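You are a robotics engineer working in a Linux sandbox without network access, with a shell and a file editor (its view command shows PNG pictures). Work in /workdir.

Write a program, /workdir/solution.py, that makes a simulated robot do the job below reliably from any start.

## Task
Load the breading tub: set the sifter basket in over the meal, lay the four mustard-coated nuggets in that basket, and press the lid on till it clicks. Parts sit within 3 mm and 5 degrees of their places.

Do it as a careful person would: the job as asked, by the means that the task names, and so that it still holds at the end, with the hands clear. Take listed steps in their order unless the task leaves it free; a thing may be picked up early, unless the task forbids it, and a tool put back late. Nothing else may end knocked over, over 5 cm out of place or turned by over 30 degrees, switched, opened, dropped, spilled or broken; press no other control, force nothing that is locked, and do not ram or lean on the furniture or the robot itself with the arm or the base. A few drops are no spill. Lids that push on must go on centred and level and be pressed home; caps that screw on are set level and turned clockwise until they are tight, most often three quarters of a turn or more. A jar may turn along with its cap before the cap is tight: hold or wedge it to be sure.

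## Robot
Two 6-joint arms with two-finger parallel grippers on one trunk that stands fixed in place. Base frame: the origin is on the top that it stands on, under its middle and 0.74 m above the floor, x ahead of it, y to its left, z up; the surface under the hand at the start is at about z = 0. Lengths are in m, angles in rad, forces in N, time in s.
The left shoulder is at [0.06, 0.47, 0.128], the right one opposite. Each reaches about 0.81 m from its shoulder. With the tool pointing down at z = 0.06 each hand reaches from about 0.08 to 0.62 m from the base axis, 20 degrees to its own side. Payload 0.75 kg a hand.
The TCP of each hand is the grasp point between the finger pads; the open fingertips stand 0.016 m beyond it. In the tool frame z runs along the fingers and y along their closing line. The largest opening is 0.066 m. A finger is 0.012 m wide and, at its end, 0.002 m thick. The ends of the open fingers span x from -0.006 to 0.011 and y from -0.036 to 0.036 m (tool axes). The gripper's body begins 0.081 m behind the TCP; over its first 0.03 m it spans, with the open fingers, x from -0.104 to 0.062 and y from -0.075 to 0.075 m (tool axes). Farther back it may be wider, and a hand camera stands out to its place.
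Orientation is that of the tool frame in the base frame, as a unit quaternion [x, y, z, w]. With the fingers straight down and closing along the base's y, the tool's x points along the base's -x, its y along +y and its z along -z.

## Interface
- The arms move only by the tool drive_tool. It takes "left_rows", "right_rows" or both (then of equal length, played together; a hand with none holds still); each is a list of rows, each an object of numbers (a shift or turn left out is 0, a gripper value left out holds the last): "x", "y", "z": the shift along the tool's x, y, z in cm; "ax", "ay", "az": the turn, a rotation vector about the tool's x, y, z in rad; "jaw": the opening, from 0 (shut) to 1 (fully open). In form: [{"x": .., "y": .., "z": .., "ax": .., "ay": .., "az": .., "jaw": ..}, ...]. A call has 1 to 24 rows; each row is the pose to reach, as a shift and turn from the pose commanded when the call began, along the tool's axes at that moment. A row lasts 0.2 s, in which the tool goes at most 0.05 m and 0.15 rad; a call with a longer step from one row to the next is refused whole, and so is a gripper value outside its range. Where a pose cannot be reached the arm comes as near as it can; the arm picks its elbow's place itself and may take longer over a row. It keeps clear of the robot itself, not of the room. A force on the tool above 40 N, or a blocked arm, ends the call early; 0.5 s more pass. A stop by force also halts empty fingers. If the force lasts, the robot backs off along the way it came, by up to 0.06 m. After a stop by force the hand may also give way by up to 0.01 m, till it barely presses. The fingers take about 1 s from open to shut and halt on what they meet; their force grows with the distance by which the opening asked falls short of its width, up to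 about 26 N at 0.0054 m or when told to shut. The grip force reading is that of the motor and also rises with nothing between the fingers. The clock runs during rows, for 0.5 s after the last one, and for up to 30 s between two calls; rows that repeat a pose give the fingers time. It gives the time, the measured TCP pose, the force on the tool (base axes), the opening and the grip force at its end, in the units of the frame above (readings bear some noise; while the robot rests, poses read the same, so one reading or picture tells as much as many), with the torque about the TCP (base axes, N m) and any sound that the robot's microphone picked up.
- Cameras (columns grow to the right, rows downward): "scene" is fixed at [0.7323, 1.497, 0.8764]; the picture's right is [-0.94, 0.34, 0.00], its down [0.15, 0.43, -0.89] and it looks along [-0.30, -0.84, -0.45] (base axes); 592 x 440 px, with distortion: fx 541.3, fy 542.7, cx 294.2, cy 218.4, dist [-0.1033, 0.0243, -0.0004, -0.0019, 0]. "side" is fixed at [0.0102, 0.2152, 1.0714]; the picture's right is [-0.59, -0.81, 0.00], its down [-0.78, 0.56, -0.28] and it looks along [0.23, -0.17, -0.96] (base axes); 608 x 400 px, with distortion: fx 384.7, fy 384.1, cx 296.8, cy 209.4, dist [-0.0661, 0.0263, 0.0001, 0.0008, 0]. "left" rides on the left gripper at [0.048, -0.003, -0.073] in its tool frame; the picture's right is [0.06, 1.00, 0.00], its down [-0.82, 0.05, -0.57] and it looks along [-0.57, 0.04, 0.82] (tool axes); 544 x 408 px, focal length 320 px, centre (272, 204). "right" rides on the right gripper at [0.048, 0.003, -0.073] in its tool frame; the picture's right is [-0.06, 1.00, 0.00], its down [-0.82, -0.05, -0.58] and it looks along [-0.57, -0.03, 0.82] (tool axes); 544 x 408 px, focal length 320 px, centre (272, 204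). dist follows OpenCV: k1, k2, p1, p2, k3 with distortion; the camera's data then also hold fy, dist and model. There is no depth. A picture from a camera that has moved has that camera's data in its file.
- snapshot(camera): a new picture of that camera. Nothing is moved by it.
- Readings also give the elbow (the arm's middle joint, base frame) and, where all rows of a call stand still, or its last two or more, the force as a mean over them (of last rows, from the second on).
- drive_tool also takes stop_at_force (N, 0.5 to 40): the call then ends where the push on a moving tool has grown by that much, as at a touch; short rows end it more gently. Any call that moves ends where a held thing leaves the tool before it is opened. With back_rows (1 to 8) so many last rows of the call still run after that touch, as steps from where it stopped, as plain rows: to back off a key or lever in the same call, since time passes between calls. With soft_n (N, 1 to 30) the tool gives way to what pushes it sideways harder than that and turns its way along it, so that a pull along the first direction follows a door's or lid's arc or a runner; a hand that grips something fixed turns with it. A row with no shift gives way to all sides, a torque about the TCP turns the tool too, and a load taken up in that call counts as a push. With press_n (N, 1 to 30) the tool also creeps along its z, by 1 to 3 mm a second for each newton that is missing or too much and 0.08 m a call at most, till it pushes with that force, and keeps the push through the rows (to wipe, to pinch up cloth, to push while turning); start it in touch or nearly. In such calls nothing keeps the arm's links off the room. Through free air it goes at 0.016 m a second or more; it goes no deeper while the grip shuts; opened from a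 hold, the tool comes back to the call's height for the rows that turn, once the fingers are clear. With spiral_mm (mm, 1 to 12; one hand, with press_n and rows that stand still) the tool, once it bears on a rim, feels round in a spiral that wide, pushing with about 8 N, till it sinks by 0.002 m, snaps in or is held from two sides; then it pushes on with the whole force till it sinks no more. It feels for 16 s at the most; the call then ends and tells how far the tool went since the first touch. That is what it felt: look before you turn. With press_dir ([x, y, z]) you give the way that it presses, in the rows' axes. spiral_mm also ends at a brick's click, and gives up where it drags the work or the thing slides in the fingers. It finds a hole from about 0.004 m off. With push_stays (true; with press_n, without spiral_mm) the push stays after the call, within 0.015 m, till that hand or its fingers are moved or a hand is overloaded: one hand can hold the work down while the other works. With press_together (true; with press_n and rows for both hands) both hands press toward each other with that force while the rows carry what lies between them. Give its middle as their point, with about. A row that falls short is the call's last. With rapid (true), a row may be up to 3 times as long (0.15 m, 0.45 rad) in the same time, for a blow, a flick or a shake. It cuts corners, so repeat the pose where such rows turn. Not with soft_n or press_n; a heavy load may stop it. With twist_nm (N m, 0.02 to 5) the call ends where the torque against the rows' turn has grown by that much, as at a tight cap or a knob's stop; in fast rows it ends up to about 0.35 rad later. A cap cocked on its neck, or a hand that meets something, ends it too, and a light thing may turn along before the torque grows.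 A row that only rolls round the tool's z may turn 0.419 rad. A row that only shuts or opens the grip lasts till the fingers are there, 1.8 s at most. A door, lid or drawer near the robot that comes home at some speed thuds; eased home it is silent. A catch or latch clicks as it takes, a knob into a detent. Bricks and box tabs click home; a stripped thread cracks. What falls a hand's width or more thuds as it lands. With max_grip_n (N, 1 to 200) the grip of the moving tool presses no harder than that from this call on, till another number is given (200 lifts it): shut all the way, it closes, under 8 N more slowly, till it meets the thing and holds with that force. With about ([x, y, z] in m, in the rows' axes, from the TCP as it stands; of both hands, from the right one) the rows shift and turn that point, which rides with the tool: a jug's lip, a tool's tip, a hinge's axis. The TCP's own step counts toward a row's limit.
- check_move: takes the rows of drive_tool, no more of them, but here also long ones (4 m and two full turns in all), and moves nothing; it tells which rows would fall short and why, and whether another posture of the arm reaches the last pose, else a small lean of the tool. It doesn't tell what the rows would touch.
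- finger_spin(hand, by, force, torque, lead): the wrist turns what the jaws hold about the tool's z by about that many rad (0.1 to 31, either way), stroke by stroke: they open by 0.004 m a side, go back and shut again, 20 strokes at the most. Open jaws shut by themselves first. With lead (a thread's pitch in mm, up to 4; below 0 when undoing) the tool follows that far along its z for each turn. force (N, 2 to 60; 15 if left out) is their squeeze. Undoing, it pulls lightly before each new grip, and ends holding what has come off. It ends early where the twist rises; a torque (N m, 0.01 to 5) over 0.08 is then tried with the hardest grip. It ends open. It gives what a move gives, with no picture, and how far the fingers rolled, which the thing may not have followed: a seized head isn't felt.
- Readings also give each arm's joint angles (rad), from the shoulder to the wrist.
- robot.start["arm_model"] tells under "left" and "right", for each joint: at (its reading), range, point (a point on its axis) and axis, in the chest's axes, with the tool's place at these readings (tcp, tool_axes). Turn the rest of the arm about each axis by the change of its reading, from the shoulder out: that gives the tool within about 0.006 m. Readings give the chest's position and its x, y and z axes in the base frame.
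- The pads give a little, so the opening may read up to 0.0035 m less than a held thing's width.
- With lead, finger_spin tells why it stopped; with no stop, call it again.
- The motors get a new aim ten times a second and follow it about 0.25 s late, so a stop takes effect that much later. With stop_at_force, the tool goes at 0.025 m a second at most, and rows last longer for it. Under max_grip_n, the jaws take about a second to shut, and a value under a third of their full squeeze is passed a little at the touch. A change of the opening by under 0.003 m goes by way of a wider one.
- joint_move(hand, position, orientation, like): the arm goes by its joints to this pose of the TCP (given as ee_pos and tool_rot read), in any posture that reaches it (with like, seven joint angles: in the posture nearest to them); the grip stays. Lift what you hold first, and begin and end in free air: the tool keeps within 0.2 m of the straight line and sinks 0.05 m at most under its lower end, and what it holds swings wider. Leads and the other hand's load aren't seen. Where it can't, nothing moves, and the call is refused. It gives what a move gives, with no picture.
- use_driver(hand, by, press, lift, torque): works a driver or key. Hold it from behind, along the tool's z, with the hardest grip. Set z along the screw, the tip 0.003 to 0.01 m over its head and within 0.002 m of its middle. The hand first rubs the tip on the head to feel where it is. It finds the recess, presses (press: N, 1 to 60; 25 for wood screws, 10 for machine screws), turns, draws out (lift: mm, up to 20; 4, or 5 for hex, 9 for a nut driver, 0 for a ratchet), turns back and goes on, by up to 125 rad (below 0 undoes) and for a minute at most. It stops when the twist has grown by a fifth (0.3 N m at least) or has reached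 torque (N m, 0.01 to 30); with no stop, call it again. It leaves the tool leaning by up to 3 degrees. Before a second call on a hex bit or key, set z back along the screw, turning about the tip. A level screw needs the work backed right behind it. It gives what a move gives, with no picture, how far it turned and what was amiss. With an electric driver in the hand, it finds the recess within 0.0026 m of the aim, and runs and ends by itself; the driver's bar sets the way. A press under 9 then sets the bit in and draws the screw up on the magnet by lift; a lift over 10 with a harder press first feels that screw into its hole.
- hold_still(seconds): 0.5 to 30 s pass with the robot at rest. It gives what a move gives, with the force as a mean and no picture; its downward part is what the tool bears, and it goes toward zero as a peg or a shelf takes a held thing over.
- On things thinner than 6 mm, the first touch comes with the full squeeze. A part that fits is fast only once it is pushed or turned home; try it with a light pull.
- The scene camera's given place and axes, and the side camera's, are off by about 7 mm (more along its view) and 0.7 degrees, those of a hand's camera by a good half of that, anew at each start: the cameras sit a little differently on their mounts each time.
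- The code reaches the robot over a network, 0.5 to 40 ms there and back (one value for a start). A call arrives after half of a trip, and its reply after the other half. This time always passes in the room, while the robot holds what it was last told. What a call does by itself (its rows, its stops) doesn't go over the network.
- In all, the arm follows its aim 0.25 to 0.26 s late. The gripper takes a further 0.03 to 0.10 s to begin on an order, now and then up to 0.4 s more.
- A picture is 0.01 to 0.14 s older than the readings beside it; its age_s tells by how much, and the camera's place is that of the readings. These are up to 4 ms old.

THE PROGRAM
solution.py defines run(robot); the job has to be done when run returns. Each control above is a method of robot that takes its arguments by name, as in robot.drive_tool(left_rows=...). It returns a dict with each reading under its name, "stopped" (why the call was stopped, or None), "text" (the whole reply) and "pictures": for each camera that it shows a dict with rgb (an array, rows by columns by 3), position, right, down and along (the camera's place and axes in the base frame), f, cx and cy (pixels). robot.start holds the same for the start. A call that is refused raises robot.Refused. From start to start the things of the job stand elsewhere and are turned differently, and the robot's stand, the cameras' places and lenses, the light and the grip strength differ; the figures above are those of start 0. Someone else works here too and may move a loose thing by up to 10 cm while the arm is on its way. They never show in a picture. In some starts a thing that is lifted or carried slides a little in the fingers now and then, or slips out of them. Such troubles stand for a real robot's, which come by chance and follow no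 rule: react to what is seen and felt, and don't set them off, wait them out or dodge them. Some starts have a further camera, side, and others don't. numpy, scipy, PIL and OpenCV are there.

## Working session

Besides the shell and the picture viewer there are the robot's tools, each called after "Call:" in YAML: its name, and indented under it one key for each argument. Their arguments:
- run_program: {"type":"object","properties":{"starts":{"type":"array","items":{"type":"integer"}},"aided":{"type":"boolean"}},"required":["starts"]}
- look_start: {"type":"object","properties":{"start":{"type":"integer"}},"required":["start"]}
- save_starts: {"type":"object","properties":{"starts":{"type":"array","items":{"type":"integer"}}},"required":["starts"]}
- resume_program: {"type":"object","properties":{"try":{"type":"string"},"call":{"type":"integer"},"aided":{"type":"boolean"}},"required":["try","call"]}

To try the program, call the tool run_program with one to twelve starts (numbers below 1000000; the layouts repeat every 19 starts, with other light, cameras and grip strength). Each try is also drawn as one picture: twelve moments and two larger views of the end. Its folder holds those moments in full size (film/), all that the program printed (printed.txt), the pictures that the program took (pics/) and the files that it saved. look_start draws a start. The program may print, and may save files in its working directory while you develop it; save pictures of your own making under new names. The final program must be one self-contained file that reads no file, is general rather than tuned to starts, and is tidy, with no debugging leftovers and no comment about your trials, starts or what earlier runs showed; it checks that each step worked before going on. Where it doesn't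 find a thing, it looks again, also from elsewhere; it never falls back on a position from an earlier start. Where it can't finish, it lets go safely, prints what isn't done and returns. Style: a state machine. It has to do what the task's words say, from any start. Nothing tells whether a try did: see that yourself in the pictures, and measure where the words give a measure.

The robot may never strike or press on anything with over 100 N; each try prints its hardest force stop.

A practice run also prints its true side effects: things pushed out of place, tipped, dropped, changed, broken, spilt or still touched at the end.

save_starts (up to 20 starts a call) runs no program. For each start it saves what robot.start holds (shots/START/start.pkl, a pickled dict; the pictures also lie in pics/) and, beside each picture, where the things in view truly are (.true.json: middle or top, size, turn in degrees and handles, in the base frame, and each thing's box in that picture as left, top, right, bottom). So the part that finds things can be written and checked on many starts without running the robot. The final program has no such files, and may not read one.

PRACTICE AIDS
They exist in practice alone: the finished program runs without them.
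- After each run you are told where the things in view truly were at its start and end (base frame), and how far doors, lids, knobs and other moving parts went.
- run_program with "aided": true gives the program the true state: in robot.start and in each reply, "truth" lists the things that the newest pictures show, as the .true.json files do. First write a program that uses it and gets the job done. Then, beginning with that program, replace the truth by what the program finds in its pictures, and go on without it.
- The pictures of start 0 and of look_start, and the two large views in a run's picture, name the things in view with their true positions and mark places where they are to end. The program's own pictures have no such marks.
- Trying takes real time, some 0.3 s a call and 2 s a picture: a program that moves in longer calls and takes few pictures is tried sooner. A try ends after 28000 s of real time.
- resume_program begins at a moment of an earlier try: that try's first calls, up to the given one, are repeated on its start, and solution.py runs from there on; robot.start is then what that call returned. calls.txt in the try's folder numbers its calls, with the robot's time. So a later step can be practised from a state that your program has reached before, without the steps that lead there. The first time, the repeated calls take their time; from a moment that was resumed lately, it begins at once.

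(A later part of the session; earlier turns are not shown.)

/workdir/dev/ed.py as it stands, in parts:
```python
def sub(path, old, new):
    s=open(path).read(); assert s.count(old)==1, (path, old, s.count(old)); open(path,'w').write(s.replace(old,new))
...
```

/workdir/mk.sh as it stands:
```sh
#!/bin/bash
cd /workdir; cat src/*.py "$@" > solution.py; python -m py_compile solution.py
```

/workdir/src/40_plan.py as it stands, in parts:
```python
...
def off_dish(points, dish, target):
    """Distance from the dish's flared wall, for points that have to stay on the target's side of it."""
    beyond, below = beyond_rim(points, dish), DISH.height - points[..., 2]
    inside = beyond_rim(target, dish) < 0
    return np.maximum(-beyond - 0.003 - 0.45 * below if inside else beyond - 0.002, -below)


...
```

```bash
cd /workdir && sed -n 330,650p src/50_job.py; cat dev/hook.py; cat dev/ed.py
```

```text
            seat = tub.up(shape.seat) + foot.foot - base.foot
            expected = holder.position + holder.frame @ self.load.middle
            part = find_round(picture, shape, Pose(expected + error, tub.axis), 0.05)
            if part is None:
                raise Setback(f"the held {shape.name} isn't to be seen")
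            error = part.foot - expected
            offset, tilt = (part.foot - seat) @ tub.frame, angle_between(part.axis, tub.axis)
            self.load.axes = holder.frame.T @ aligning(UP, part.axis @ tub.frame)
            height, allowed = steps[0]
            if norm(offset[:2]) < allowed + tries * 3e-5 and tilt < 0.02 and offset[2] + shape.seat < height + 0.003:
                steps.pop(0)
                if not steps:
                    return
                height = steps[0][0]
            levelling = aligning(part.axis @ tub.frame, UP)
            shift = (seat - part.up(shape.grip_height)) @ tub.frame + (height - shape.seat + shape.grip_height) * UP
            frame = levelling @ holder.frame
            stopped = holder.follow(holder.route(holder.nearest(holder.position + shift, frame), frame, 0.05),
                                    learn=height > shape.seat + 0.002)
            if stopped:
                raise Setback(f"the {holder.name} hand was stopped ({stopped})")
        raise Setback(f"the {shape.name} won't line up with the tub")

    def let_go(self, opening):
        """Open a little, leave upward, then open wide."""
        arm, self.load = self.load.arm, None
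        arm.grip(opening)
        self.rise(arm)
        arm.grip(OPENING)

    def set_basket(self):
        steps = [(0.054, 0.002), (0.046, 0.0012), (0.041, 0.0009), (0.0385, 0.001)]
        if BASKET not in self.inside:
            if not self.bring_to_tub():
                return State.HAND_OVER
            steps = [(0.106, 0.0025), (0.07, 0.003), *steps]
        self.servo(steps)
        self.settings += 1
        self.inside.add(BASKET)
        self.let_go(BASKET.knob + 0.016)
        return State.ASSESS

    def set_lid(self):
        if not self.bring_to_tub():
            return State.HAND_OVER
        self.servo([(0.108, 0.002), (0.101, 0.0012), (0.096, 0.0011), (0.084, 0.0025)])
        self.inside.add(LID)
        self.parts[LID] = Pose(self.tub.up(LID.seat), self.tub.axis)
        return State.PRESS_LID

    def press_lid(self):
        """Push straight down, a little harder each time, till the lid clicks."""
        arm = self.load.arm
        resting, newton, idle = arm.aim, arm.pushing_down(), arm.reading("wrist_force")[2]
        for push in np.arange(3, 46, 3):
            stopped = arm.drive([arm.aim + newton * 1.5, resting + newton * push, resting + newton * push])
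            if self.rig.clicked or stopped or abs(arm.reading("wrist_force")[2] - idle) > 33:
                break
        if not stopped:
            arm.drive(list(np.linspace(arm.aim, resting, 7)[1:]))
        if not self.rig.clicked:
            raise Setback("the lid didn't click")
        self.let_go(OPENING)
        return State.ASSESS

    # ------------------------------------------------------------ states: nuggets

    def look_over_dish(self):
        """Find the dish from high above, where all its rim shows, and note the nuggets round it."""
        for picture, near, _ in itertools.islice(self.search(DISH, self.dish and self.dish.foot, 0.37), 5):
            self.note_loose(self.nuggets_outside(picture, near, 0.27))
            dish = find_dish(picture, near, 0.16)
            if dish:
                last, self.dish = self.dish, dish
                return last is not None and apart(last.foot, dish.foot) < 0.03
        return True

    def next_nugget(self):
        """Look at a loose nugget from close above; returns it and its neighbours, or nothing."""
        pictures = self.survey(sorted(LOOKOUTS, key=self.surveys.__getitem__))
        while True:
            while not self.loose:
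                picture, near, half = next(pictures, (None, None, None))
                if picture is None:
                    return []
                self.surveys[tuple(near[:2])] += 1
                self.note_loose(self.nuggets_outside(picture, near, half))
            last = self.loose.pop(0).foot
            picture = self.view(self.free_arms(last), at_height(last, 0.0), 0.26, (0.0, 0.5, -0.5)[len(self.missed) % 3])
            nuggets = self.nuggets_outside(picture, last, 0.13) if picture else []
            if nuggets:
                nuggets.sort(key=lambda nugget: apart(nugget.foot, last))
                self.dish = self.dish and refit_dish(picture, self.dish, nuggets[0].foot)
                for nugget in nuggets:
                    nugget.foot[2] = DISH_FLOOR if self.dish and beyond_rim(nugget.foot, self.dish) < 0 else 0.0
                self.note_loose(nuggets)
                return nuggets

    def choose_grasp(self, nugget, others):
        """The cheapest grasp that an arm can make, by preference an arm that also reaches the tub."""
        choices = []
        for arm in self.rig.arms:
            if apart(arm.shoulder, nugget.foot) > 0.7:
                continue
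            extra = max(apart(arm.shoulder, self.tub.foot) - 0.57, 0) * 400
            ways = nugget_grasps(arm, nugget, self.room(arm, nugget.foot, others))
            for way in ways:
                way.cost += extra + sum(6 for failed in self.missed if apart(failed.position, way.position) < 0.03
                                        and norm(turn_vector(failed.frame.T @ way.frame)) < 0.5)
            ways = (way for way in sorted(ways, key=lambda way: way.cost) if way.clearance > -0.008
                    and arm.reaches(way.position, way.frame, 0.02) and arm.reaches(way.back(0.12), way.frame, 0.02))
            choices += [(arm, way) for way in itertools.islice(ways, 60)]
        for arm, way in sorted(choices, key=lambda choice: choice[1].cost):
            if apart(arm.shoulder, way.position) > 0.22 or arm.allows([(way.back(0.12), way.frame), (way.back(-0.004), way.frame)]):
                return arm, way
        raise Setback("no hand finds room round a nugget")

    def take_nugget(self):
        if not (self.loose and self.dish and apart(self.loose[0].foot, self.dish.foot) > 0.3):
            any(self.look_over_dish() for _ in range(3))
        nuggets = self.next_nugget()
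        self.table_bare = not nuggets
        if self.table_bare:
            return State.ASSESS if self.basket_full else State.GIVE_UP
        nugget, *others = nuggets
        self.loose.append(self.loose.pop(0))
        arm, grasp = self.choose_grasp(nugget, others)
        self.missed.append(grasp)
        self.park(self.rig.other(arm))
        self.travel(arm, grasp.back(0.12), grasp.frame)
        seen, position, frame = self.close_in(arm, nugget, grasp)
        if arm.lower(position, frame) > 0.009:
            raise Setback("the fingers met something on their way round the nugget")
        end_to_end = abs(grasp.frame[:, 1] @ level(nugget.heading)) > 0.7
        arm.grip(0, max_grip_n=4 if end_to_end else 12)
        if not (0.045 < arm.width < 0.063 if end_to_end else 0.017 < arm.width < 0.045):
            raise Setback("the fingers missed the nugget")
        if end_to_end:
            self.slide_clear(arm, nugget, grasp, others)
            return State.TAKE_NUGGET
        self.missed.pop()
        self.loose.pop()
        heading = heading_and_lean(frame)[0]
        heading += np.pi * (abs(wrap(seen.heading - heading)) > np.pi / 2)
        middle = frame.T @ (seen.foot + NUGGET.height * UP - arm.position) * [1, 0, 1]
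        self.load = Load(arm, NUGGET, middle, frame.T @ turn(UP * heading), arm.width)
        self.rise(arm)
        return State.LAY_NUGGET

    @staticmethod
    def close_in(arm, nugget, grasp):
        """Come down on a nugget in two looks; returns it and the grasp's pose, corrected by what they show."""
        seen = None
        for distance, opening in ((0.048, None), (0.028, grasp.opening)):
            found = find_nuggets(arm.look(), (seen or nugget).foot, 0.014 if seen else 0.03,
                                 seen and seen.heading, smears=nugget.foot[2] > 0)
            turned = wrap(2 * (found[0].heading - nugget.heading)) / 2 if found else np.inf
            if abs(turned) > 0.3:
                raise Setback("the nugget isn't where it was")
            drift = np.clip(0.65 * (found[0].foot - seen.foot), -0.005, 0.005) if seen else 0.0
            seen = Spot(found[0].foot + drift, found[0].heading, found[0].score)
            position, frame = seen.foot + turn(UP * turned) @ (grasp.position - nugget.foot), turn(UP * turned) @ grasp.frame
            arm.move(position - distance * frame[:, 2], frame, speed=0.08, jaw=opening, within=opening and 0.0012)
        return seen, position, frame

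    def slide_clear(self, arm, nugget, grasp, others):
        """A nugget held end to end would slip out if lifted: slide it to where it can be taken across."""
        hand = grasp.position + hand_points(OPENING) @ grasp.frame.T
        for shift in roomier_shifts(nugget, hand, self.room(arm, nugget.foot, others)):
            if arm.reaches(arm.position + shift, arm.frame):
                self.loose.insert(0, Spot(self.loose.pop().foot + shift, nugget.heading, nugget.score))
                arm.move(arm.position + shift + 0.001 * UP, speed=0.04)
                break
        arm.grip(OPENING)
        self.rise(arm)

    def look_past_nugget(self):
        """A picture with the held nugget left out; notes whether that has slid in the fingers."""
        load, arm = self.load, self.load.arm
        if not load.held:
            raise Setback("the nugget has slipped out")
        picture = arm.look()
        own = picture.seen_from(arm.position + arm.frame @ load.middle, arm.frame @ load.axes)
        found = find_nuggets(own, -NUGGET.height * UP, 0.02, heading=0.0, smears=False)
        slide = at_height(found[0].foot, 0.0) if found else np.zeros(3)
        if abs((load.axes @ slide)[0]) > 0.004:
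            load.middle = load.middle + load.axes @ slide * [1, 0, 1]
        own.hide(slide + np.r_[NUGGET.points(20, -0.004) + 0.006 * UP, NUGGET.points(20, -0.002) - 0.002 * UP])
        return picture

    def choose_place(self, quarters, headings):
        arm, basket = self.load.arm, self.parts[BASKET]
        ways = nugget_places((self.load.middle, self.load.axes), min(arm.width + 0.011, OPENING), arm.azimuth(basket.foot),
                             quarters, headings, self.laid, (self.tub.foot - basket.foot) @ basket.frame)
        foot = at_height(basket.foot, BASKET.seat)
        for way in ways:
            if way.cost < 60 and all(arm.reaches(foot + way.position + rise * UP, way.frame, 0.018) for rise in (0, 0.07)):
                return way
        return None

    def lay_nugget(self):
        arm = self.load.arm
        self.look_past_nugget()
        quarters = free_quarters(self.laid, arm.azimuth(self.tub.foot) + np.pi / 4)
        place = self.choose_place(quarters, np.arange(24) * np.pi / 12)
        if place is None:
            return State.HAND_OVER
        self.park(self.rig.other(arm))
        above = at_height(self.parts[BASKET].foot, BASKET.seat) + place.position + 0.09 * UP
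        self.travel(arm, arm.nearest(above, place.frame), place.frame)
        for rise, find in ((0.053, find_round), (0.0, follow_round)):
            last = self.parts[BASKET]
            basket = find(self.look_past_nugget(), BASKET, last)
            if basket is None or apart(basket.foot, last.foot) > 0.035:
                self.find_tub()
                raise Setback("the basket isn't where it was")
            self.parts[BASKET], self.tub = basket, Pose(basket.up(-BASKET.seat), basket.axis)
            middle = place.position + place.frame @ self.load.middle
            heading = bearing(place.frame @ self.load.axes[:, 0])
            place = self.choose_place([quarters[np.abs(wrap(quarters - bearing(middle))).argmin()]], [heading]) or place
            position = arm.position + place.position - (arm.position - basket.foot) @ basket.frame
            frame = basket.frame @ place.frame
            if rise:
                arm.move(arm.nearest(position + rise * UP, frame), frame, speed=0.08)
        if arm.lower(position, frame) > 0.026:
            raise Setback("the nugget met something on its way into the basket")
        self.delivered += 1
        self.let_go(place.opening)
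        return State.ASSESS

    # ------------------------------------------------------------ states: when things go otherwise

    def note_below(self):
        """Expect the load on the table under the hand."""
        arm, kind = self.load.arm, self.load.kind
        foot = at_height(arm.position + arm.frame @ self.load.middle, 0.0)
        if kind is NUGGET:
            self.note_loose([Spot(foot, 0.0, 1.0)])
        else:
            self.parts[kind] = Pose(foot)
            self.inside.discard(kind)

    def put_down(self):
        """Set the load on a free patch of the table, in reach of both hands if there is one."""
        arm, kind = self.load.arm, self.load.kind
        radius = 0.06 if kind is NUGGET else kind.radius
        room, spots = self.room(arm, np.zeros(3), self.loose), []
        for x, y in itertools.product(np.arange(0.12, 0.46, 0.02), np.arange(-0.5, 0.5, 0.02)):
            spot = np.array([x, y, 0.0])
            frame = self.load.level_frame(arm.azimuth(spot))
            position = spot + (NUGGET.height if kind is NUGGET else 0.0) * UP - frame @ self.load.middle
            clear = min(room(spot + 0.005 * UP), beyond_rim(spot, self.dish) if self.dish else 1.0) - radius
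            far = max(apart(spot, self.rig.other(arm).shoulder) - 0.5, 0)
            spots.append((far - 8 * min(clear, 0.025), position, frame))
        for _, position, frame in sorted(spots, key=lambda spot: spot[0]):
            if arm.reaches(position, frame, 0.02) and arm.reaches(at_height(position, CARRY_Z), frame):
                break
        self.park(self.rig.other(arm))
        self.travel(arm, position + 0.035 * UP, frame)
        arm.lower(position, frame)
        self.note_below()
        self.let_go(min(arm.width + 0.02, OPENING))

    def hand_over(self):
        self.put_down()
        return State.ASSESS

    def recover(self):
        """Get both hands into free air, then go on with the load if it is still held."""
        self.rig.call("hold_still", seconds=1.0)
        if self.load and not self.load.held:
            self.note_below()
            self.load = None
        for arm in self.rig.arms:
            loaded = self.load and self.load.arm is arm
            if loaded and self.load.kind in self.inside:
                self.let_go(self.load.width + 0.016)
            elif not loaded and arm.width < OPENING - 0.002:
                arm.grip(min(arm.width + 0.012, OPENING))
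            self.rise(arm)
            arm.reset_aim()
            if not (self.load and self.load.arm is arm):
                arm.grip(OPENING)
        if self.load is None:
            return State.ASSESS
        return {NUGGET: State.LAY_NUGGET, BASKET: State.SET_BASKET, LID: State.SET_LID}[self.load.kind]

    def give_up(self):
        undone = [step for step, done in (("set the basket in the tub", BASKET in self.inside),
                                          (f"lay {NUGGETS - len(self.laid)} more nugget(s) in it", self.basket_full),
                                          ("press the lid on", self.rig.clicked)) if not done]
        print("Not done:", "; ".join(undone) or "check the result")
        if self.load and self.load.held:
            self.put_down()
        return State.WITHDRAW

    def withdraw(self):
        for arm in self.rig.arms:
            self.park(arm)
        return State.END


def run(robot):
    job, state, visits = Job(robot), State.GET_READY, Counter()
    while state is not State.END:
        visits[state] += 1
        if visits[state] > (40 if state is State.ASSESS else 14):
            state = State.GIVE_UP
        try:
            state = getattr(job, state.name.lower())()
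        except Setback as setback:
            print(f"{state.name}: {setback}")
            state = State.END if state in (State.GIVE_UP, State.WITHDRAW) else State.RECOVER


# ================= development hook
import pickle, sys, time as _time
np.set_printoptions(precision=1,suppress=True,linewidth=200)
LOG=[]; TRUTH={}; NUG=[]; NAMES={'tub':'breading tub','basket':'sifter basket','lid':'breading tub lid'}; TAG=['']; JOB=[]; VERB=1
def mm(v): return np.round(np.asarray(v)*1000,1)
TRACE=open('trace.txt','w',buffering=1); _print=print
def note(*a): _print(*a,file=TRACE)
def print(*a): note('!!',*a); _print('[%d t=%.0f]'%(len(LOG)-1,JOB[0].rig.reply['time']),*a)
def say(*a): note('   [%d]'%(len(LOG)-1),*a)
def note_truth(r):
    NUG[:]=[t for t in r.get('truth') or [] if 'nugget' in t['name']]
    for t in r.get('truth') or []:
        if 'nugget' not in t['name']: TRUTH[t['name']]=t
def true_foot(name):
    t=TRUTH.get(NAMES[name]); return at_height(t['centre'],t['foot_top_z'][0]) if t else np.full(3,np.nan)
def trel(name): return ('true',mm(true_foot(name)-true_foot('tub')),TRUTH.get(NAMES[name],{}).get('tilt')) if TRUTH else ()
def install(job):
    rig=job.rig; robot=rig.robot; note_truth(robot.start); snap=robot.snapshot; JOB[:]=[job]
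    def snapshot(camera):
        r=snap(camera=camera); note_truth(r)
        arm=getattr(rig,camera,None); f=sys._getframe(2); names=[]
        while f and len(names)<3: names.append(f.f_code.co_name); f=f.f_back
        LOG.append(dict(cam=camera,shot=r['pictures'][camera],truth=r.get('truth'),tag=TAG[0]+' '+names[0],last={k:v for k,v in rig.reply.items() if k not in('pictures','arm_model')},mount=arm and arm.mount,load=job.load and (job.load.arm.name,job.load.middle.copy(),job.load.axes.copy()),tub=job.tub,parts={k.name:v for k,v in job.parts.items()}))
        return r
    robot.snapshot=snapshot
def wrap_(owner,name,after):
    g=globals() if owner is None else None
    f=g[name] if g else getattr(owner,name)
    def w(*a,**k):
        r=f(*a,**k); after(r,*a,**k); return r
    if g: g[name]=w
    else: setattr(owner,name,w)
wrap_(Job,'__init__',lambda r,job,robot: install(job))
def _state(name):
    f=getattr(Job,name)
    def w(job):
        TAG[0]=name; note(name.upper(),'t=%.0f'%job.rig.reply['time'],'cpu %.0f'%_time.process_time()); return f(job)
    setattr(Job,name,w)
for _s in State:
    if _s is not State.END: _state(_s.name.lower())
def _tub(r,job,*a,**k):
    if not r: return say('no tub')
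    say('tub',mm(job.tub.foot),'%.2f'%job.tub.score,[s.name for s in job.inside],*((mm(job.shift),'tilt %.1f'%np.degrees(job.parts[BASKET].tilt),*trel('basket'),'laid',['%.0f@%.0f s%.2f'%(norm(n.foot[:2])*1e3,np.degrees(bearing(n.foot)),n.score) for n in job.laid]) if BASKET in job.inside and BASKET in job.parts else ()))
wrap_(Job,'read_tub',_tub)
def _round(r,pic,shape,near,half=0):
    job=JOB[0]; c=sys._getframe(2).f_code.co_name
    if c=='servo' and r: say(shape.name,'seen',mm((r.foot-job.tub.foot)@job.tub.frame),'tilt %.1f s%.2f'%(np.degrees(angle_between(r.axis,job.tub.axis)),r.score),*trel(shape.name))
    elif c!='read_tub': say(c,shape.name,*((mm(r.foot),'tilt %.1f s%.2f n%d'%(np.degrees(r.tilt),r.score,r.count)) if r else ('none',)))
wrap_(None,'find_round',_round)
wrap_(None,'find_nuggets',lambda r,*a,**k: sys._getframe(2).f_code.co_name!='nuggets_in' and say(sys._getframe(2).f_code.co_name,['%s %.0f s%.2f'%(mm(n.foot[:2]),np.degrees(n.heading),n.score) for n in r]))
wrap_(None,'follow_round',lambda r,*a: say('follow',*((mm(r.foot),'tilt %.1f s%.2f n%d'%(np.degrees(r.tilt),r.score,r.count)) if r else ('none',))))
wrap_(None,'roomier_shifts',lambda r,*a: say('slide',mm(r[0])))
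wrap_(None,'refit_dish',lambda r,*a,**k: say('refit','%s %.0f s%.2f'%(mm(r.foot[:2]),np.degrees(r.heading),r.score)))
wrap_(None,'find_dish',lambda r,*a,**k: say('dish',r and ('%s %.0f s%.2f'%(mm(r.foot[:2]),np.degrees(r.heading),r.score))))
def _way(w):
    if w is None: return 'none'
    h,l=heading_and_lean(w.frame); return '%s head %.0f lean %s open %.0f clear %.1f cost %.1f'%(mm(w.position),np.degrees(h),np.degrees(l),w.opening*1e3,w.clearance*1e3,w.cost)
wrap_(Job,'choose_grasp',lambda r,*a: say('grasp',r[0].name,_way(r[1])))
wrap_(Job,'choose_place',lambda r,*a: say('place',_way(r)))
wrap_(Arm,'lower',lambda r,arm,p,f: say('lower',arm.name,'short',mm(r),'miss',mm(arm.position-p),arm.reading('wrist_force')))
wrap_(Arm,'grip',lambda r,arm,o,**k: o==0 and say('grip',arm.name,mm(arm.width),arm.reading('gripper_force')))
def _call(r,rig,control,**k):
    if r.get('heard') or r.get('stopped'): say('heard',r.get('heard'),'stopped',r.get('stopped'))
    if TAG[0]=='press_lid' and JOB[0].load: a=JOB[0].load.arm; say('press',mm(a.position),a.reading('wrist_force'))
wrap_(Rig,'call',_call)
_run=run
def run(robot):
    try: _run(robot)
    finally: _print('pictures',len(LOG),'cpu %.0f'%_time.process_time()); pickle.dump([{k:(dict(v.__dict__) if isinstance(v,Pose) else {a:dict(b.__dict__) for a,b in v.items()} if k=='parts' else v) for k,v in e.items()} for e in LOG],open('log.pkl','wb'))
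def sub(path, old, new):
    s=open(path).read(); assert s.count(old)==1, (path, old, s.count(old)); open(path,'w').write(s.replace(old,new))
def block(path, a, b, new):
    s=open(path).read(); assert s.count(a)==1,(a,s.count(a)); i=s.index(a); j=s.index(b,i) if b else len(s); open(path,'w').write(s[:i]+new+s[j:])
J='src/50_job.py'; A='src/20_arm.py'; F='src/35_food.py'; P='src/40_plan.py'; V='src/30_vision.py'; H='dev/hook.py'
```

```bash
cd /workdir && python - <<'E'
exec(open('dev/ed.py').read())
sub(P,"else beyond - 0.002, -below)","else beyond - 0.004, -below)")
E
./mk.sh dev/hook.py
```

```text
(no output)
```

Call:
run_program:
  starts: [39,53]
  aided: true

```text
start 39: the program ran to its end; ended at 442 s after 304 calls; force stops 0; side effects: none; picture: runs/014_start39/film.png
truly, at the start (base frame, m): breading tub middle [0.355, 0.015, 0.046], turned -85.0 degrees; sifter basket middle [0.237, 0.257, 0.032], turned 127.0 degrees; mustard-coated catfish nugget middle [0.224, -0.235, 0.011], turned 118.0 degrees; mustard-coated catfish nugget middle [0.491, -0.277, 0.011], turned 32.0 degrees; mustard-coated catfish nugget middle [0.394, -0.196, 0.016], turned 2.0 degrees; mustard-coated catfish nugget middle [0.401, -0.121, 0.011], turned -92.0 degrees; breading tub lid middle [0.321, 0.539, 0.027], turned 15.0 degrees; square glass dish middle [0.355, -0.255, 0.014], turned -90.0 degrees; breading tub leaflet middle [0.601, -0.01, 0.133], turned -89.0 degrees; green drying board middle [0.358, 0.365, 0.004], turned -94.0 degrees
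truly, at the end (base frame, m): breading tub middle [0.355, 0.017, 0.046], turned -85.0 degrees; sifter basket middle [0.356, 0.016, 0.062], turned 122.0 degrees; mustard-coated catfish nugget middle [0.349, 0.062, 0.053], turned 173.0 degrees; mustard-coated catfish nugget middle [0.313, 0.007, 0.053], turned -62.0 degrees; mustard-coated catfish nugget middle [0.403, 0.028, 0.053], turned -120.0 degrees; breading tub lid middle [0.355, 0.017, 0.104], turned -57.0 degrees; green drying board middle [0.358, 0.365, 0.004], turned -94.0 degrees; square glass dish middle [0.359, -0.255, 0.014], turned -91.0 degrees
pictures 69 cpu 65

start 53: the program ran to its end; ended at 457 s after 962 calls; force stops 0; side effects: none; picture: runs/014_start53/film.png
truly, at the start (base frame, m): breading tub middle [0.332, -0.094, 0.046], turned 83.0 degrees; sifter basket middle [0.213, 0.147, 0.032], turned -75.0 degrees; mustard-coated catfish nugget middle [0.153, -0.056, 0.011], turned 115.0 degrees; mustard-coated catfish nugget middle [0.3, -0.293, 0.016], turned -111.0 degrees; mustard-coated catfish nugget middle [0.447, -0.385, 0.011], turned 172.0 degrees; mustard-coated catfish nugget middle [0.179, -0.447, 0.011], turned -175.0 degrees; breading tub lid middle [0.325, 0.422, 0.028], turned -127.0 degrees; square glass dish middle [0.305, -0.355, 0.014], turned -90.0 degrees; breading tub leaflet middle [0.566, -0.086, 0.133], turned -92.0 degrees; green drying board middle [0.299, 0.283, 0.004], turned -86.0 degrees
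truly, at the end (base frame, m): breading tub middle [0.332, -0.094, 0.046], turned 83.0 degrees; sifter basket middle [0.332, -0.093, 0.062], turned -90.0 degrees; mustard-coated catfish nugget middle [0.153, -0.056, 0.011], turned 115.0 degrees; mustard-coated catfish nugget middle [0.337, -0.135, 0.053], turned -28.0 degrees; mustard-coated catfish nugget middle [0.325, -0.049, 0.053], turned 147.0 degrees; mustard-coated catfish nugget middle [0.182, -0.48, 0.011], turned -175.0 degrees; breading tub lid middle [0.325, 0.422, 0.028], turned -127.0 degrees; square glass dish middle [0.305, -0.355, 0.014], turned -90.0 degrees; green drying board middle [0.299, 0.283, 0.004], turned -86.0 degrees; breading tub leaflet middle [0.566, -0.086, 0.133], turned -92.0 degrees
[41 t=221] TAKE_NUGGET: no hand finds room round a nugget
[44 t=243] TAKE_NUGGET: no hand finds room round a nugget
[47 t=265] TAKE_NUGGET: no hand finds room round a nugget
[50 t=286] TAKE_NUGGET: no hand finds room round a nugget
[53 t=308] TAKE_NUGGET: no hand finds room round a nugget
[56 t=330] TAKE_NUGGET: no hand finds room round a nugget
[59 t=351] TAKE_NUGGET: no hand finds room round a nugget
[62 t=374] TAKE_NUGGET: no hand finds room round a nugget
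[65 t=396] TAKE_NUGGET: no hand finds room round a nugget
[68 t=418] TAKE_NUGGET: no hand finds room round a nugget
[71 t=440] TAKE_NUGGET: no hand finds room round a nugget
[72 t=453] Not done: lay 2 more nugget(s) in it; press the lid on
pictures 73 cpu 91
```

```bash
cd /workdir && cat runs/014_start39/trace.txt | cut -c1-220
```

```text
GET_READY t=0 cpu 2
ASSESS t=8 cpu 2
   [2] tub [352.6  12.4  -0.2] 0.00 []
   [3] tub [356.5  20.   -0.6] 0.00 []
TAKE_BASKET t=22 cpu 4
   [4] locate basket [238.6 261.9   7.5] tilt 13.2 s0.75 n268
   [5] take_round basket [240.  260.4   5.3] tilt 5.2 s0.89 n463
   [6] take_round basket [240.3 258.8   5.8] tilt 4.9 s0.80 n396
   [6] lower left short 0.0 miss [0.  0.7 0.1] [ 0.  -1.1  2.6]
   [6] grip left 22.3 27.1
SET_BASKET t=42 cpu 10
   [7] tub [355.9  10.6  -0.6] 0.00 []
   [8] basket seen [  2.1  -6.2 123.6] tilt 1.3 s0.85 true [  1.  -6. 124.] 1
   [9] basket seen [  0.8   1.6 102.9] tilt 0.4 s0.87 true [  0.   2. 105.] 0
   [10] basket seen [ 2.1  0.5 69.9] tilt 0.1 s0.86 true [ 2.  1. 72.] 0
   [11] basket seen [-0.  -0.3 53.2] tilt 0.2 s0.88 true [-1.  0. 56.] 0
   [12] basket seen [-1.6  0.5 45. ] tilt 0.3 s0.88 true [-2.  1. 47.] 0
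   [13] basket seen [ 1.4 -1.  45.4] tilt 0.4 s0.90 true [ 1.  0. 47.] 1
   [14] basket seen [ 2.1 -1.5 49. ] tilt 0.6 s0.89 true [ 1. -1. 51.] 1
   [15] basket seen [-1.8  1.5 43.9] tilt 0.4 s0.91 true [-2.  2. 46.] 0
   [16] basket seen [-2.2  1.9 43.9] tilt 0.6 s0.90 true [-2.  1. 45.] 1
   [17] basket seen [ 0.8 -0.3 46.2] tilt 0.3 s0.88 true [ 0. -1. 49.] 0
   [18] basket seen [ 1.8 -2.3 41.6] tilt 0.6 s0.90 true [ 1. -3. 43.] 1
   [19] basket seen [ 0.3 -0.1 39.7] tilt 0.1 s0.87 true [ 0. -1. 41.] 0
   [20] basket seen [ 0.7 -0.8 39.4] tilt 0.4 s0.89 true [ 0. -2. 41.] 1
ASSESS t=80 cpu 15
   [21] tub [355.9  20.   -0.1] 0.92 ['basket'] [ 0.6 -1.3 -1.7] tilt 0.5 true [ 0. -1. 38.] 0 laid []
TAKE_NUGGET t=85 cpu 16
   [22] nuggets_outside ['[ 388. -194.] 90 s1.46', '[ 484. -275.] 120 s1.38', '[ 218.5 -240.5] -150 s1.33', '[ 389.5 -123.5] 0 s1.22']
   [22] dish [ 350. -256.] 2 s0.39
   [23] nuggets_outside ['[ 488.5 -276.5] 120 s1.57', '[ 394. -125.] 0 s1.48', '[ 391. -197.] 90 s1.43', '[ 221.5 -239. ] -165 s0.75']
   [23] dish [ 353. -259.] 2 s0.54
   [24] nuggets_outside ['[ 489.5 -279.5] 125 s1.81', '[ 389.5 -199.5] 90 s0.88']
   [24] refit [ 351.5 -262. ] 2 s0.51
   [24] grasp right [ 496.6 -286.7   24.5] head -44 lean [  2.3 -11.7] open 48 clear 5.9 cost 5.8
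   [25] close_in ['[ 491.5 -281.5] 125 s1.06']
   [26] close_in ['[ 492.5 -280.5] 122 s1.08']
   [26] lower right short 0.0 miss [ 0.9 -0.2  1.4] [0.6 0.3 3. ]
   [26] grip right 33.8 10.1
LAY_NUGGET t=120 cpu 22
   [27] look_past_nugget ['[ 1. -2.] -7 s0.94']
   [27] place [ 15.3 -35.5  32.4] head 60 lean [10.8  5. ] open 45 clear 5.5 cost 1.4
   [28] look_past_nugget ['[ 0. -2.] -7 s0.92']
   [28] lay_nugget basket [356.8   9.9  36.9] tilt 1.0 s0.78 n175
   [28] place [ 15.3 -35.5  32.4] head 60 lean [10.8  5. ] open 45 clear 5.5 cost 1.4
   [29] look_past_nugget ['[ 0. -2.] -7 s0.91']
   [29] follow [356.5  10.6  36.8] tilt 1.1 s0.70 n162
   [29] place [ 15.3 -35.5  32.4] head 60 lean [10.8  5. ] open 45 clear 5.5 cost 1.4
   [29] lower right short 0.0 miss [-0.   0.5 -0.2] [0.  0.  2.4]
ASSESS t=143 cpu 25
   [30] tub [356.   20.   -0.8] 0.91 ['basket'] [ 1.  -0.7 -1.8] tilt 0.3 true [ 1. -1. 38.] 0 laid ['49@-79 s0.92']
TAKE_NUGGET t=151 cpu 26
   [31] nuggets_outside ['[ 394. -125.] 0 s1.47', '[ 391. -197.] 90 s1.45', '[ 221.5 -242. ] -150 s0.80']
   [31] dish [ 353. -259.] 2 s0.59
   [32] nuggets_outside ['[ 401. -124.] 0 s1.75', '[ 397. -199.] 90 s1.17']
   [32] refit [ 360.5 -262. ] 3 s0.54
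   [32] grasp right [ 401.  -123.2   21.6] head 90 lean [0.  9.7] open 66 clear 11.3 cost 6.4
   [33] close_in ['[ 402. -125.] 0 s1.10']
   [34] close_in ['[ 402. -124.] -3 s1.03']
   [34] lower right short 0.0 miss [-0.1 -0.8 -1.3] [ 0.  -0.6  1.7]
   [34] grip right 59.7 4.7
   [34] slide [ 7.5 13.   0. ]
TAKE_NUGGET t=188 cpu 32
   [35] nuggets_outside ['[ 391. -197.] 90 s1.46', '[ 403.  -111.5] 0 s1.42', '[ 229.  -225.5] -75 s0.57']
   [35] dish [ 353. -259.] 2 s0.61
   [36] nuggets_outside ['[ 407. -111.] -5 s1.58', '[ 395. -197.] 95 s1.17']
   [36] refit [ 357.5 -260.5] 2 s0.86
   [36] grasp right [ 395.  -197.3   25.5] head 95 lean [-0.  0.] open 66 clear 13.8 cost 1.1
   [37] close_in ['[ 392. -197.] 85 s0.80']
   [38] close_in ['[ 394. -196.] 92 s0.85']
   [38] lower right short 0.0 miss [-0.6 -0.8 -0.3] [-0.2  0.6  1.6]
   [38] grip right 33.6 10.4
LAY_NUGGET t=216 cpu 36
   [39] look_past_nugget ['[-3. -1.] -3 s0.92']
   [39] place [-44.9  -9.1  24.9] head 30 lean [-0.  0.] open 44 clear 4.8 cost 2.0
   [40] look_past_nugget ['[-3. -1.] -3 s0.98']
   [40] lay_nugget basket [358.2  13.   38. ] tilt 0.7 s0.75 n202
   [40] place [-45.3  -9.7  27.1] head 30 lean [3.6 5.9] open 44 clear 4.9 cost 2.2
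   [41] look_past_nugget ['[-2. -1.] -3 s0.97']
   [41] follow [358.3  13.5  37.8] tilt 0.9 s0.58 n159
   [41] place [-45.3  -9.7  27.1] head 30 lean [3.6 5.9] open 44 clear 4.9 cost 2.3
   [41] lower right short 0.0 miss [ 1.3 -1.7 -0.4] [-1.  -0.5  0.9]
ASSESS t=238 cpu 41
   [42] tub [356.2  19.6  -0.9] 0.93 ['basket'] [ 1.  -0.8 -1.7] tilt 0.4 true [ 1. -1. 38.] 0 laid ['44@-166 s1.17', '50@-81 s0.89']
TAKE_NUGGET t=246 cpu 42
   [43] nuggets_outside ['[ 403.  -111.5] 0 s1.42']
   [43] dish [ 353.  -260.5] 2 s0.62
   [44] nuggets_outside ['[ 411.  -111.5] -5 s1.69', '[361.   -2.5] -110 s0.95']
   [44] refit [ 362. -262.] 3 s0.41
   [44] grasp right [ 407.5 -112.8   24.2] head 175 lean [-9.1  7.7] open 42 clear 4.8 cost 6.9
   [45] close_in ['[ 412.  -111.5] -5 s1.17']
   [46] close_in ['[ 412.  -110.5] -5 s1.16']
   [46] lower right short 0.0 miss [ 0.8  0.2 -0.4] [1.3 0.5 2.7]
   [46] grip right 32.4 10.0
LAY_NUGGET t=284 cpu 48
   [47] look_past_nugget ['[-2.  1.] 0 s0.93']
   [47] place [38.7  8.9 32.9] head 150 lean [ 5.1 16.1] open 43 clear 7.2 cost 1.7
   [48] look_past_nugget ['[-2.  1.] 0 s0.95']
   [48] lay_nugget basket [358.9  10.3  36.7] tilt 1.1 s0.75 n132
   [48] place [40.1  8.7 31.4] head 149 lean [-1.2 16.7] open 43 clear 6.9 cost 1.3
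   [49] look_past_nugget ['[-2.  1.] 0 s0.99']
   [49] follow [357.4  12.3  34.9] tilt 0.6 s0.56 n114
   [49] place [40.1  8.7 31.4] head 149 lean [-1.3 16.8] open 43 clear 6.9 cost 1.3
   [49] lower right short 6.0 miss [1.2 0.4 6. ] [ 6.2  9.2 -0.3]
ASSESS t=303 cpu 51
   [50] tub [356.1  19.8  -0.9] 0.91 ['basket'] [ 1.  -0.8 -1.8] tilt 0.3 true [ 1. -1. 38.] 0 laid ['44@-166 s1.18', '48@17 s1.04', '49@-79 s0.93']
TAKE_NUGGET t=314 cpu 52
   [51] nuggets_outside []
   [51] dish [ 353. -259.] 2 s0.61
   [52] nuggets_outside ['[ 227.  -239.5] -150 s1.73']
   [52] refit [ 360.5 -254.5] 3 s0.45
   [52] grasp right [ 228.4 -238.4   22.1] head 19 lean [18.5  6.2] open 56 clear 9.1 cost 2.4
   [53] close_in ['[ 229.  -237.5] -155 s1.14']
   [54] close_in ['[ 229.  -236.5] -155 s1.07']
   [54] lower right short 0.0 miss [-0.6  0.7  0.6] [-0.1  0.6  2.4]
   [54] grip right 34.4 9.9
LAY_NUGGET t=352 cpu 56
   [55] look_past_nugget ['[3. 3.] 3 s0.68']
   [55] place [-10.2  44.2  30.5] head 75 lean [ 5.  18.8] open 45 clear 5.1 cost 1.7
   [56] look_past_nugget ['[-4.  1.] 7 s0.77']
   [56] lay_nugget basket [361.1  11.9  38.5] tilt 1.2 s0.77 n82
   [56] place [-10.2  44.2  30.5] head 75 lean [ 5.  18.8] open 45 clear 5.1 cost 1.7
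   [57] look_past_nugget ['[-4.  1.] 7 s0.78']
   [57] follow [360.3  14.2  37.5] tilt 2.5 s0.67 n95
   [57] place [-10.2  44.2  30.5] head 75 lean [ 5.  18.8] open 45 clear 5.1 cost 1.7
   [57] lower right short 0.0 miss [-0.1  0.3 -0.5] [-0.1  0.5  1.2]
ASSESS t=372 cpu 59
   [58] tub [356.5  19.4  -0.7] 0.95 ['basket'] [ 1.  -0.7 -1.7] tilt 0.3 true [ 1. -1. 38.] 0 laid ['44@-166 s1.18', '48@17 s1.05', '46@101 s1.05', '49@-79 s0.94']
TAKE_LID t=381 cpu 60
   [59] locate lid [315.2 541.8  12.4] tilt 3.2 s1.00 n87
   [60] take_round lid [319.6 537.5   7.3] tilt 4.1 s1.00 n73
   [61] take_round lid [320.4 537.4   5.9] tilt 4.2 s1.00 n60
   [61] lower left short 0.0 miss [0.3 0.2 0.6] [0.6 1.4 3.1]
   [61] grip left 31.4 26.7
SET_LID t=398 cpu 60
   [62] tub [356.1  11.5  -3.6] 0.00 ['basket'] [ 1.  -0.7 -1.7] tilt 1.4 true [ 1. -1. 38.] 0 laid ['44@-166 s1.18', '48@17 s1.05', '46@101 s1.05', '49@-79 s0.94']
   [63] lid seen [  3.6  -8.5 134.3] tilt 0.7 s0.87 true [  4.  -7. 132.] 1
   [64] lid seen [ -0.    1.2 108. ] tilt 0.1 s0.95 true [  1.   3. 105.] 1
   [65] lid seen [ -0.4   0.9 101.8] tilt 0.1 s0.95 true [ 0.  2. 99.] 0
   [66] lid seen [-0.2 -0.3 95. ] tilt 0.1 s0.95 true [ 1.  1. 92.] 0
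   [67] lid seen [-0.6 -1.1 86.9] tilt 0.2 s0.95 true [ 0. -1. 85.] 0
PRESS_LID t=417 cpu 62
   [67] press [355.4  18.6 115.5] [-1.7  3.5 12.8]
   [67] press [355.5  18.5 115.4] [ 1.6 -0.9 16.5]
   [67] press [355.4  18.6 115.2] [-0.5  3.2 17.7]
   [67] heard snap stopped None
   [67] press [355.5  19.3 114.4] [ 0.   0.5 22. ]
   [67] press [355.5  19.3 114.4] [-3.2  4.8  4.2]
ASSESS t=430 cpu 62
   [68] tub [356.1  21.5  -1.9] 0.00 ['basket', 'lid'] [ 1.  -0.7 -1.7] tilt 1.4 true [ 1. -1. 38.] 0 laid ['44@-166 s1.18', '48@17 s1.05', '46@101 s1.05', '49@-79 s0.94']
WITHDRAW t=434 cpu 65
```

```bash
cd /workdir && grep -n "" runs/014_start53/trace.txt | cut -c1-220 | sed -n 20,140p
```

```text
20:   [15] basket seen [ 0.6  0.7 38.6] tilt 0.3 s0.93 true [ 0.  0. 40.] 0
21:ASSESS t=69 cpu 9
22:   [16] tub [342.4 -94.6  -0.3] 0.91 ['basket'] [-0.5  0.7 -2. ] tilt 2.6 true [ 0.  1. 38.] 0 laid []
23:TAKE_NUGGET t=76 cpu 10
24:   [17] nuggets_outside ['[ 313.  -300.5] -15 s1.10', '[ 460.  -396.5] -120 s0.88']
25:   [17] dish [ 317.  -365.5] -2 s0.74
26:   [18] nuggets_outside ['[ 455.5 -399.5] -105 s1.47', '[ 310. -302.] -30 s1.07']
27:   [18] dish [ 314. -367.] -2 s0.55
28:   [19] nuggets_outside ['[ 450.5 -392.5] -100 s1.88']
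29:   [19] refit [ 308. -364.] -1 s0.46
30:   [19] grasp right [ 453.9 -382.6   24.5] head 80 lean [-5.1 10.8] open 48 clear 5.7 cost 4.0
31:   [20] close_in ['[ 448.5 -391.5] -95 s1.03']
32:   [21] close_in ['[ 448.5 -388.5] -95 s1.13']
33:   [21] lower right short 0.0 miss [0.7 0.2 0.2] [2.  1.1 2.4]
34:   [21] grip right 32.4 9.6
35:LAY_NUGGET t=109 cpu 17
36:   [22] look_past_nugget ['[-2. -2.] -3 s0.93']
37:   [22] place [-0.6 48.9 35.1] head 60 lean [ 2.9 17.4] open 43 clear 7.1 cost 0.9
38:   [23] look_past_nugget ['[-2. -2.] -7 s0.90']
39:   [23] lay_nugget basket [336.1 -91.4  36.5] tilt 0.4 s0.73 n77
40:   [23] place [-0.6 48.8 35.1] head 61 lean [ 2.9 17.4] open 43 clear 7.1 cost 0.9
41:   [24] look_past_nugget ['[-2. -2.] -7 s0.89']
42:   [24] follow [334.  -90.   36.2] tilt 2.2 s0.74 n105
43:   [24] place [-0.6 48.8 35.1] head 61 lean [ 2.8 17.5] open 43 clear 7.1 cost 0.9
44:   [24] lower right short 0.0 miss [1.3 0.4 0.3] [1.1 0.5 1.5]
45:ASSESS t=128 cpu 18
46:   [25] tub [342.5 -94.8   0.4] 0.95 ['basket'] [-0.5  0.7 -2. ] tilt 2.7 true [ 0.  1. 38.] 0 laid ['45@96 s1.11']
47:TAKE_NUGGET t=130 cpu 19
48:   [26] nuggets_outside ['[ 310. -302.] -30 s1.08']
49:   [26] dish [ 314. -367.] -2 s0.60
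50:   [27] nuggets_outside ['[ 308. -296.] -20 s1.17']
51:   [27] refit [ 314. -361.] 1 s0.72
52:   [27] grasp right [ 315.9 -300.5   28.3] head -20 lean [-6.8  9.8] open 42 clear 7.0 cost 4.4
53:   [28] close_in ['[ 302. -296.] -25 s0.94']
54:   [29] close_in ['[ 302. -294.] -22 s1.05']
55:   [29] lower right short 0.0 miss [0.5 0.3 1.3] [ 1.  -0.3  2.9]
56:   [29] grip right 29.0 9.8
57:LAY_NUGGET t=158 cpu 24
58:   [30] look_past_nugget ['[-1. -1.] -7 s0.85']
59:   [30] place [  9.2 -37.2  34.7] head 60 lean [-6.7  0.5] open 40 clear 6.9 cost 0.9
60:   [31] look_past_nugget ['[0. 2.] 7 s0.89']
61:   [31] lay_nugget basket [337.7 -93.2  33.9] tilt 2.7 s0.84 n237
62:   [31] place [  9.2 -37.2  34.7] head 60 lean [-6.7  0.5] open 40 clear 6.8 cost 1.0
63:   [32] look_past_nugget ['[-2.  1.] -3 s0.83']
64:   [32] follow [336.6 -91.6  35. ] tilt 2.5 s0.80 n239
65:   [32] place [  9.2 -37.2  34.7] head 60 lean [-6.7  0.5] open 40 clear 6.8 cost 1.0
66:   [32] lower right short 0.0 miss [0.9 0.2 0.9] [0.9 0.5 2.6]
67:ASSESS t=179 cpu 26
68:   [33] tub [342.4 -94.8   0.3] 0.95 ['basket'] [-0.5  0.7 -2. ] tilt 2.6 true [ 0.  1. 38.] 0 laid ['45@96 s1.11', '42@-85 s1.00']
69:TAKE_NUGGET t=180 cpu 26
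70:   [34] nuggets_outside []
71:   [34] dish [ 314. -367.] 0 s0.57
72:   [35] nuggets_outside ['[ 364. -119.] 60 s1.22']
73:   [36] nuggets_outside ['[ 182.5 -459.5] -90 s1.74']
74:   [37] nuggets_outside ['[ 181.5 -457.5] -85 s1.84']
75:   [37] refit [ 309.5 -364. ] 0 s0.46
76:   [37] grasp right [ 189.4 -458.6   24.3] head 5 lean [-20.    5.2] open 66 clear 6.3 cost 7.8
77:   [38] close_in ['[ 180.5 -457.5] -85 s1.18']
78:   [39] close_in ['[ 178.5 -454.5] -88 s1.15']
79:   [39] lower right short 0.0 miss [1.4 0.4 0.7] [ 1.  -0.7  3.3]
80:   [39] grip right 55.7 3.9
81:   [39] slide [ -0. -35.   0.]
82:TAKE_NUGGET t=215 cpu 33
83:   [40] nuggets_outside []
84:   [40] dish [ 314. -367.] -2 s0.57
85:   [41] nuggets_outside ['[ 182.5 -491.5] -85 s1.87']
86:   [41] refit [ 308.  -365.5] -1 s0.41
87:!! TAKE_NUGGET: no hand finds room round a nugget
88:RECOVER t=221 cpu 37
89:ASSESS t=230 cpu 37
90:   [42] tub [342.7 -94.3   0.3] 0.93 ['basket'] [-0.4  0.7 -2. ] tilt 2.6 true [ 0.  1. 38.] 0 laid ['45@96 s1.10', '42@-85 s1.00']
91:TAKE_NUGGET t=235 cpu 38
92:   [43] nuggets_outside []
93:   [43] dish [ 314. -367.] -2 s0.59
94:   [44] nuggets_outside ['[ 182.5 -491.5] -85 s1.85']
95:   [44] refit [ 306.5 -364. ] 1 s0.41
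96:!! TAKE_NUGGET: no hand finds room round a nugget
97:RECOVER t=243 cpu 42
98:ASSESS t=252 cpu 42
99:   [45] tub [342.6 -94.5  -0.1] 0.93 ['basket'] [-0.5  0.8 -2.1] tilt 2.7 true [ 0.  1. 38.] 0 laid ['45@96 s1.11', '42@-85 s1.00']
100:TAKE_NUGGET t=256 cpu 43
101:   [46] nuggets_outside []
102:   [46] dish [ 314. -367.] -2 s0.58
103:   [47] nuggets_outside ['[ 183.5 -491.5] -85 s1.84']
104:   [47] refit [ 308.  -365.5] -1 s0.42
105:!! TAKE_NUGGET: no hand finds room round a nugget
106:RECOVER t=265 cpu 48
107:ASSESS t=274 cpu 48
108:   [48] tub [342.5 -94.6   0. ] 0.92 ['basket'] [-0.5  0.7 -2. ] tilt 2.6 true [ 0.  1. 38.] 0 laid ['45@96 s1.11', '42@-85 s1.00']
109:TAKE_NUGGET t=278 cpu 48
110:   [49] nuggets_outside []
111:   [49] dish [ 314. -367.] -2 s0.58
112:   [50] nuggets_outside ['[ 182.5 -491.5] -85 s1.85']
113:   [50] refit [ 308.  -365.5] -1 s0.41
114:!! TAKE_NUGGET: no hand finds room round a nugget
115:RECOVER t=286 cpu 52
116:ASSESS t=295 cpu 52
117:   [51] tub [342.4 -94.8  -0.2] 0.92 ['basket'] [-0.5  0.8 -2. ] tilt 2.7 true [ 0.  1. 38.] 0 laid ['45@96 s1.11', '42@-85 s0.99']
118:TAKE_NUGGET t=300 cpu 53
119:   [52] nuggets_outside []
120:   [52] dish [ 314. -367.] -2 s0.59
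121:   [53] nuggets_outside ['[ 182.5 -491.5] -85 s1.85']
122:   [53] refit [ 308.  -365.5] -1 s0.40
123:!! TAKE_NUGGET: no hand finds room round a nugget
124:RECOVER t=308 cpu 57
125:ASSESS t=317 cpu 57
126:   [54] tub [342.4 -94.9   0.1] 0.94 ['basket'] [-0.4  0.8 -2.1] tilt 2.6 true [ 0.  1. 38.] 0 laid ['45@96 s1.11', '42@-85 s1.00']
127:TAKE_NUGGET t=321 cpu 58
128:   [55] nuggets_outside []
129:   [55] dish [ 314. -367.] -2 s0.57
130:   [56] nuggets_outside ['[ 182.5 -491.5] -85 s1.83']
131:   [56] refit [ 308.  -365.5] -1 s0.41
132:!! TAKE_NUGGET: no hand finds room round a nugget
133:RECOVER t=330 cpu 63
134:ASSESS t=339 cpu 63
135:   [57] tub [342.5 -94.5   0.1] 0.92 ['basket'] [-0.4  0.8 -2.1] tilt 2.6 true [ 0.  1. 38.] 0 laid ['45@96 s1.11', '42@-85 s1.00']
136:TAKE_NUGGET t=343 cpu 63
137:   [58] nuggets_outside []
138:   [58] dish [ 314. -367.] -2 s0.60
139:   [59] nuggets_outside ['[ 182.5 -491.5] -85 s1.83']
140:   [59] refit [ 306.5 -364. ] 1 s0.42
```

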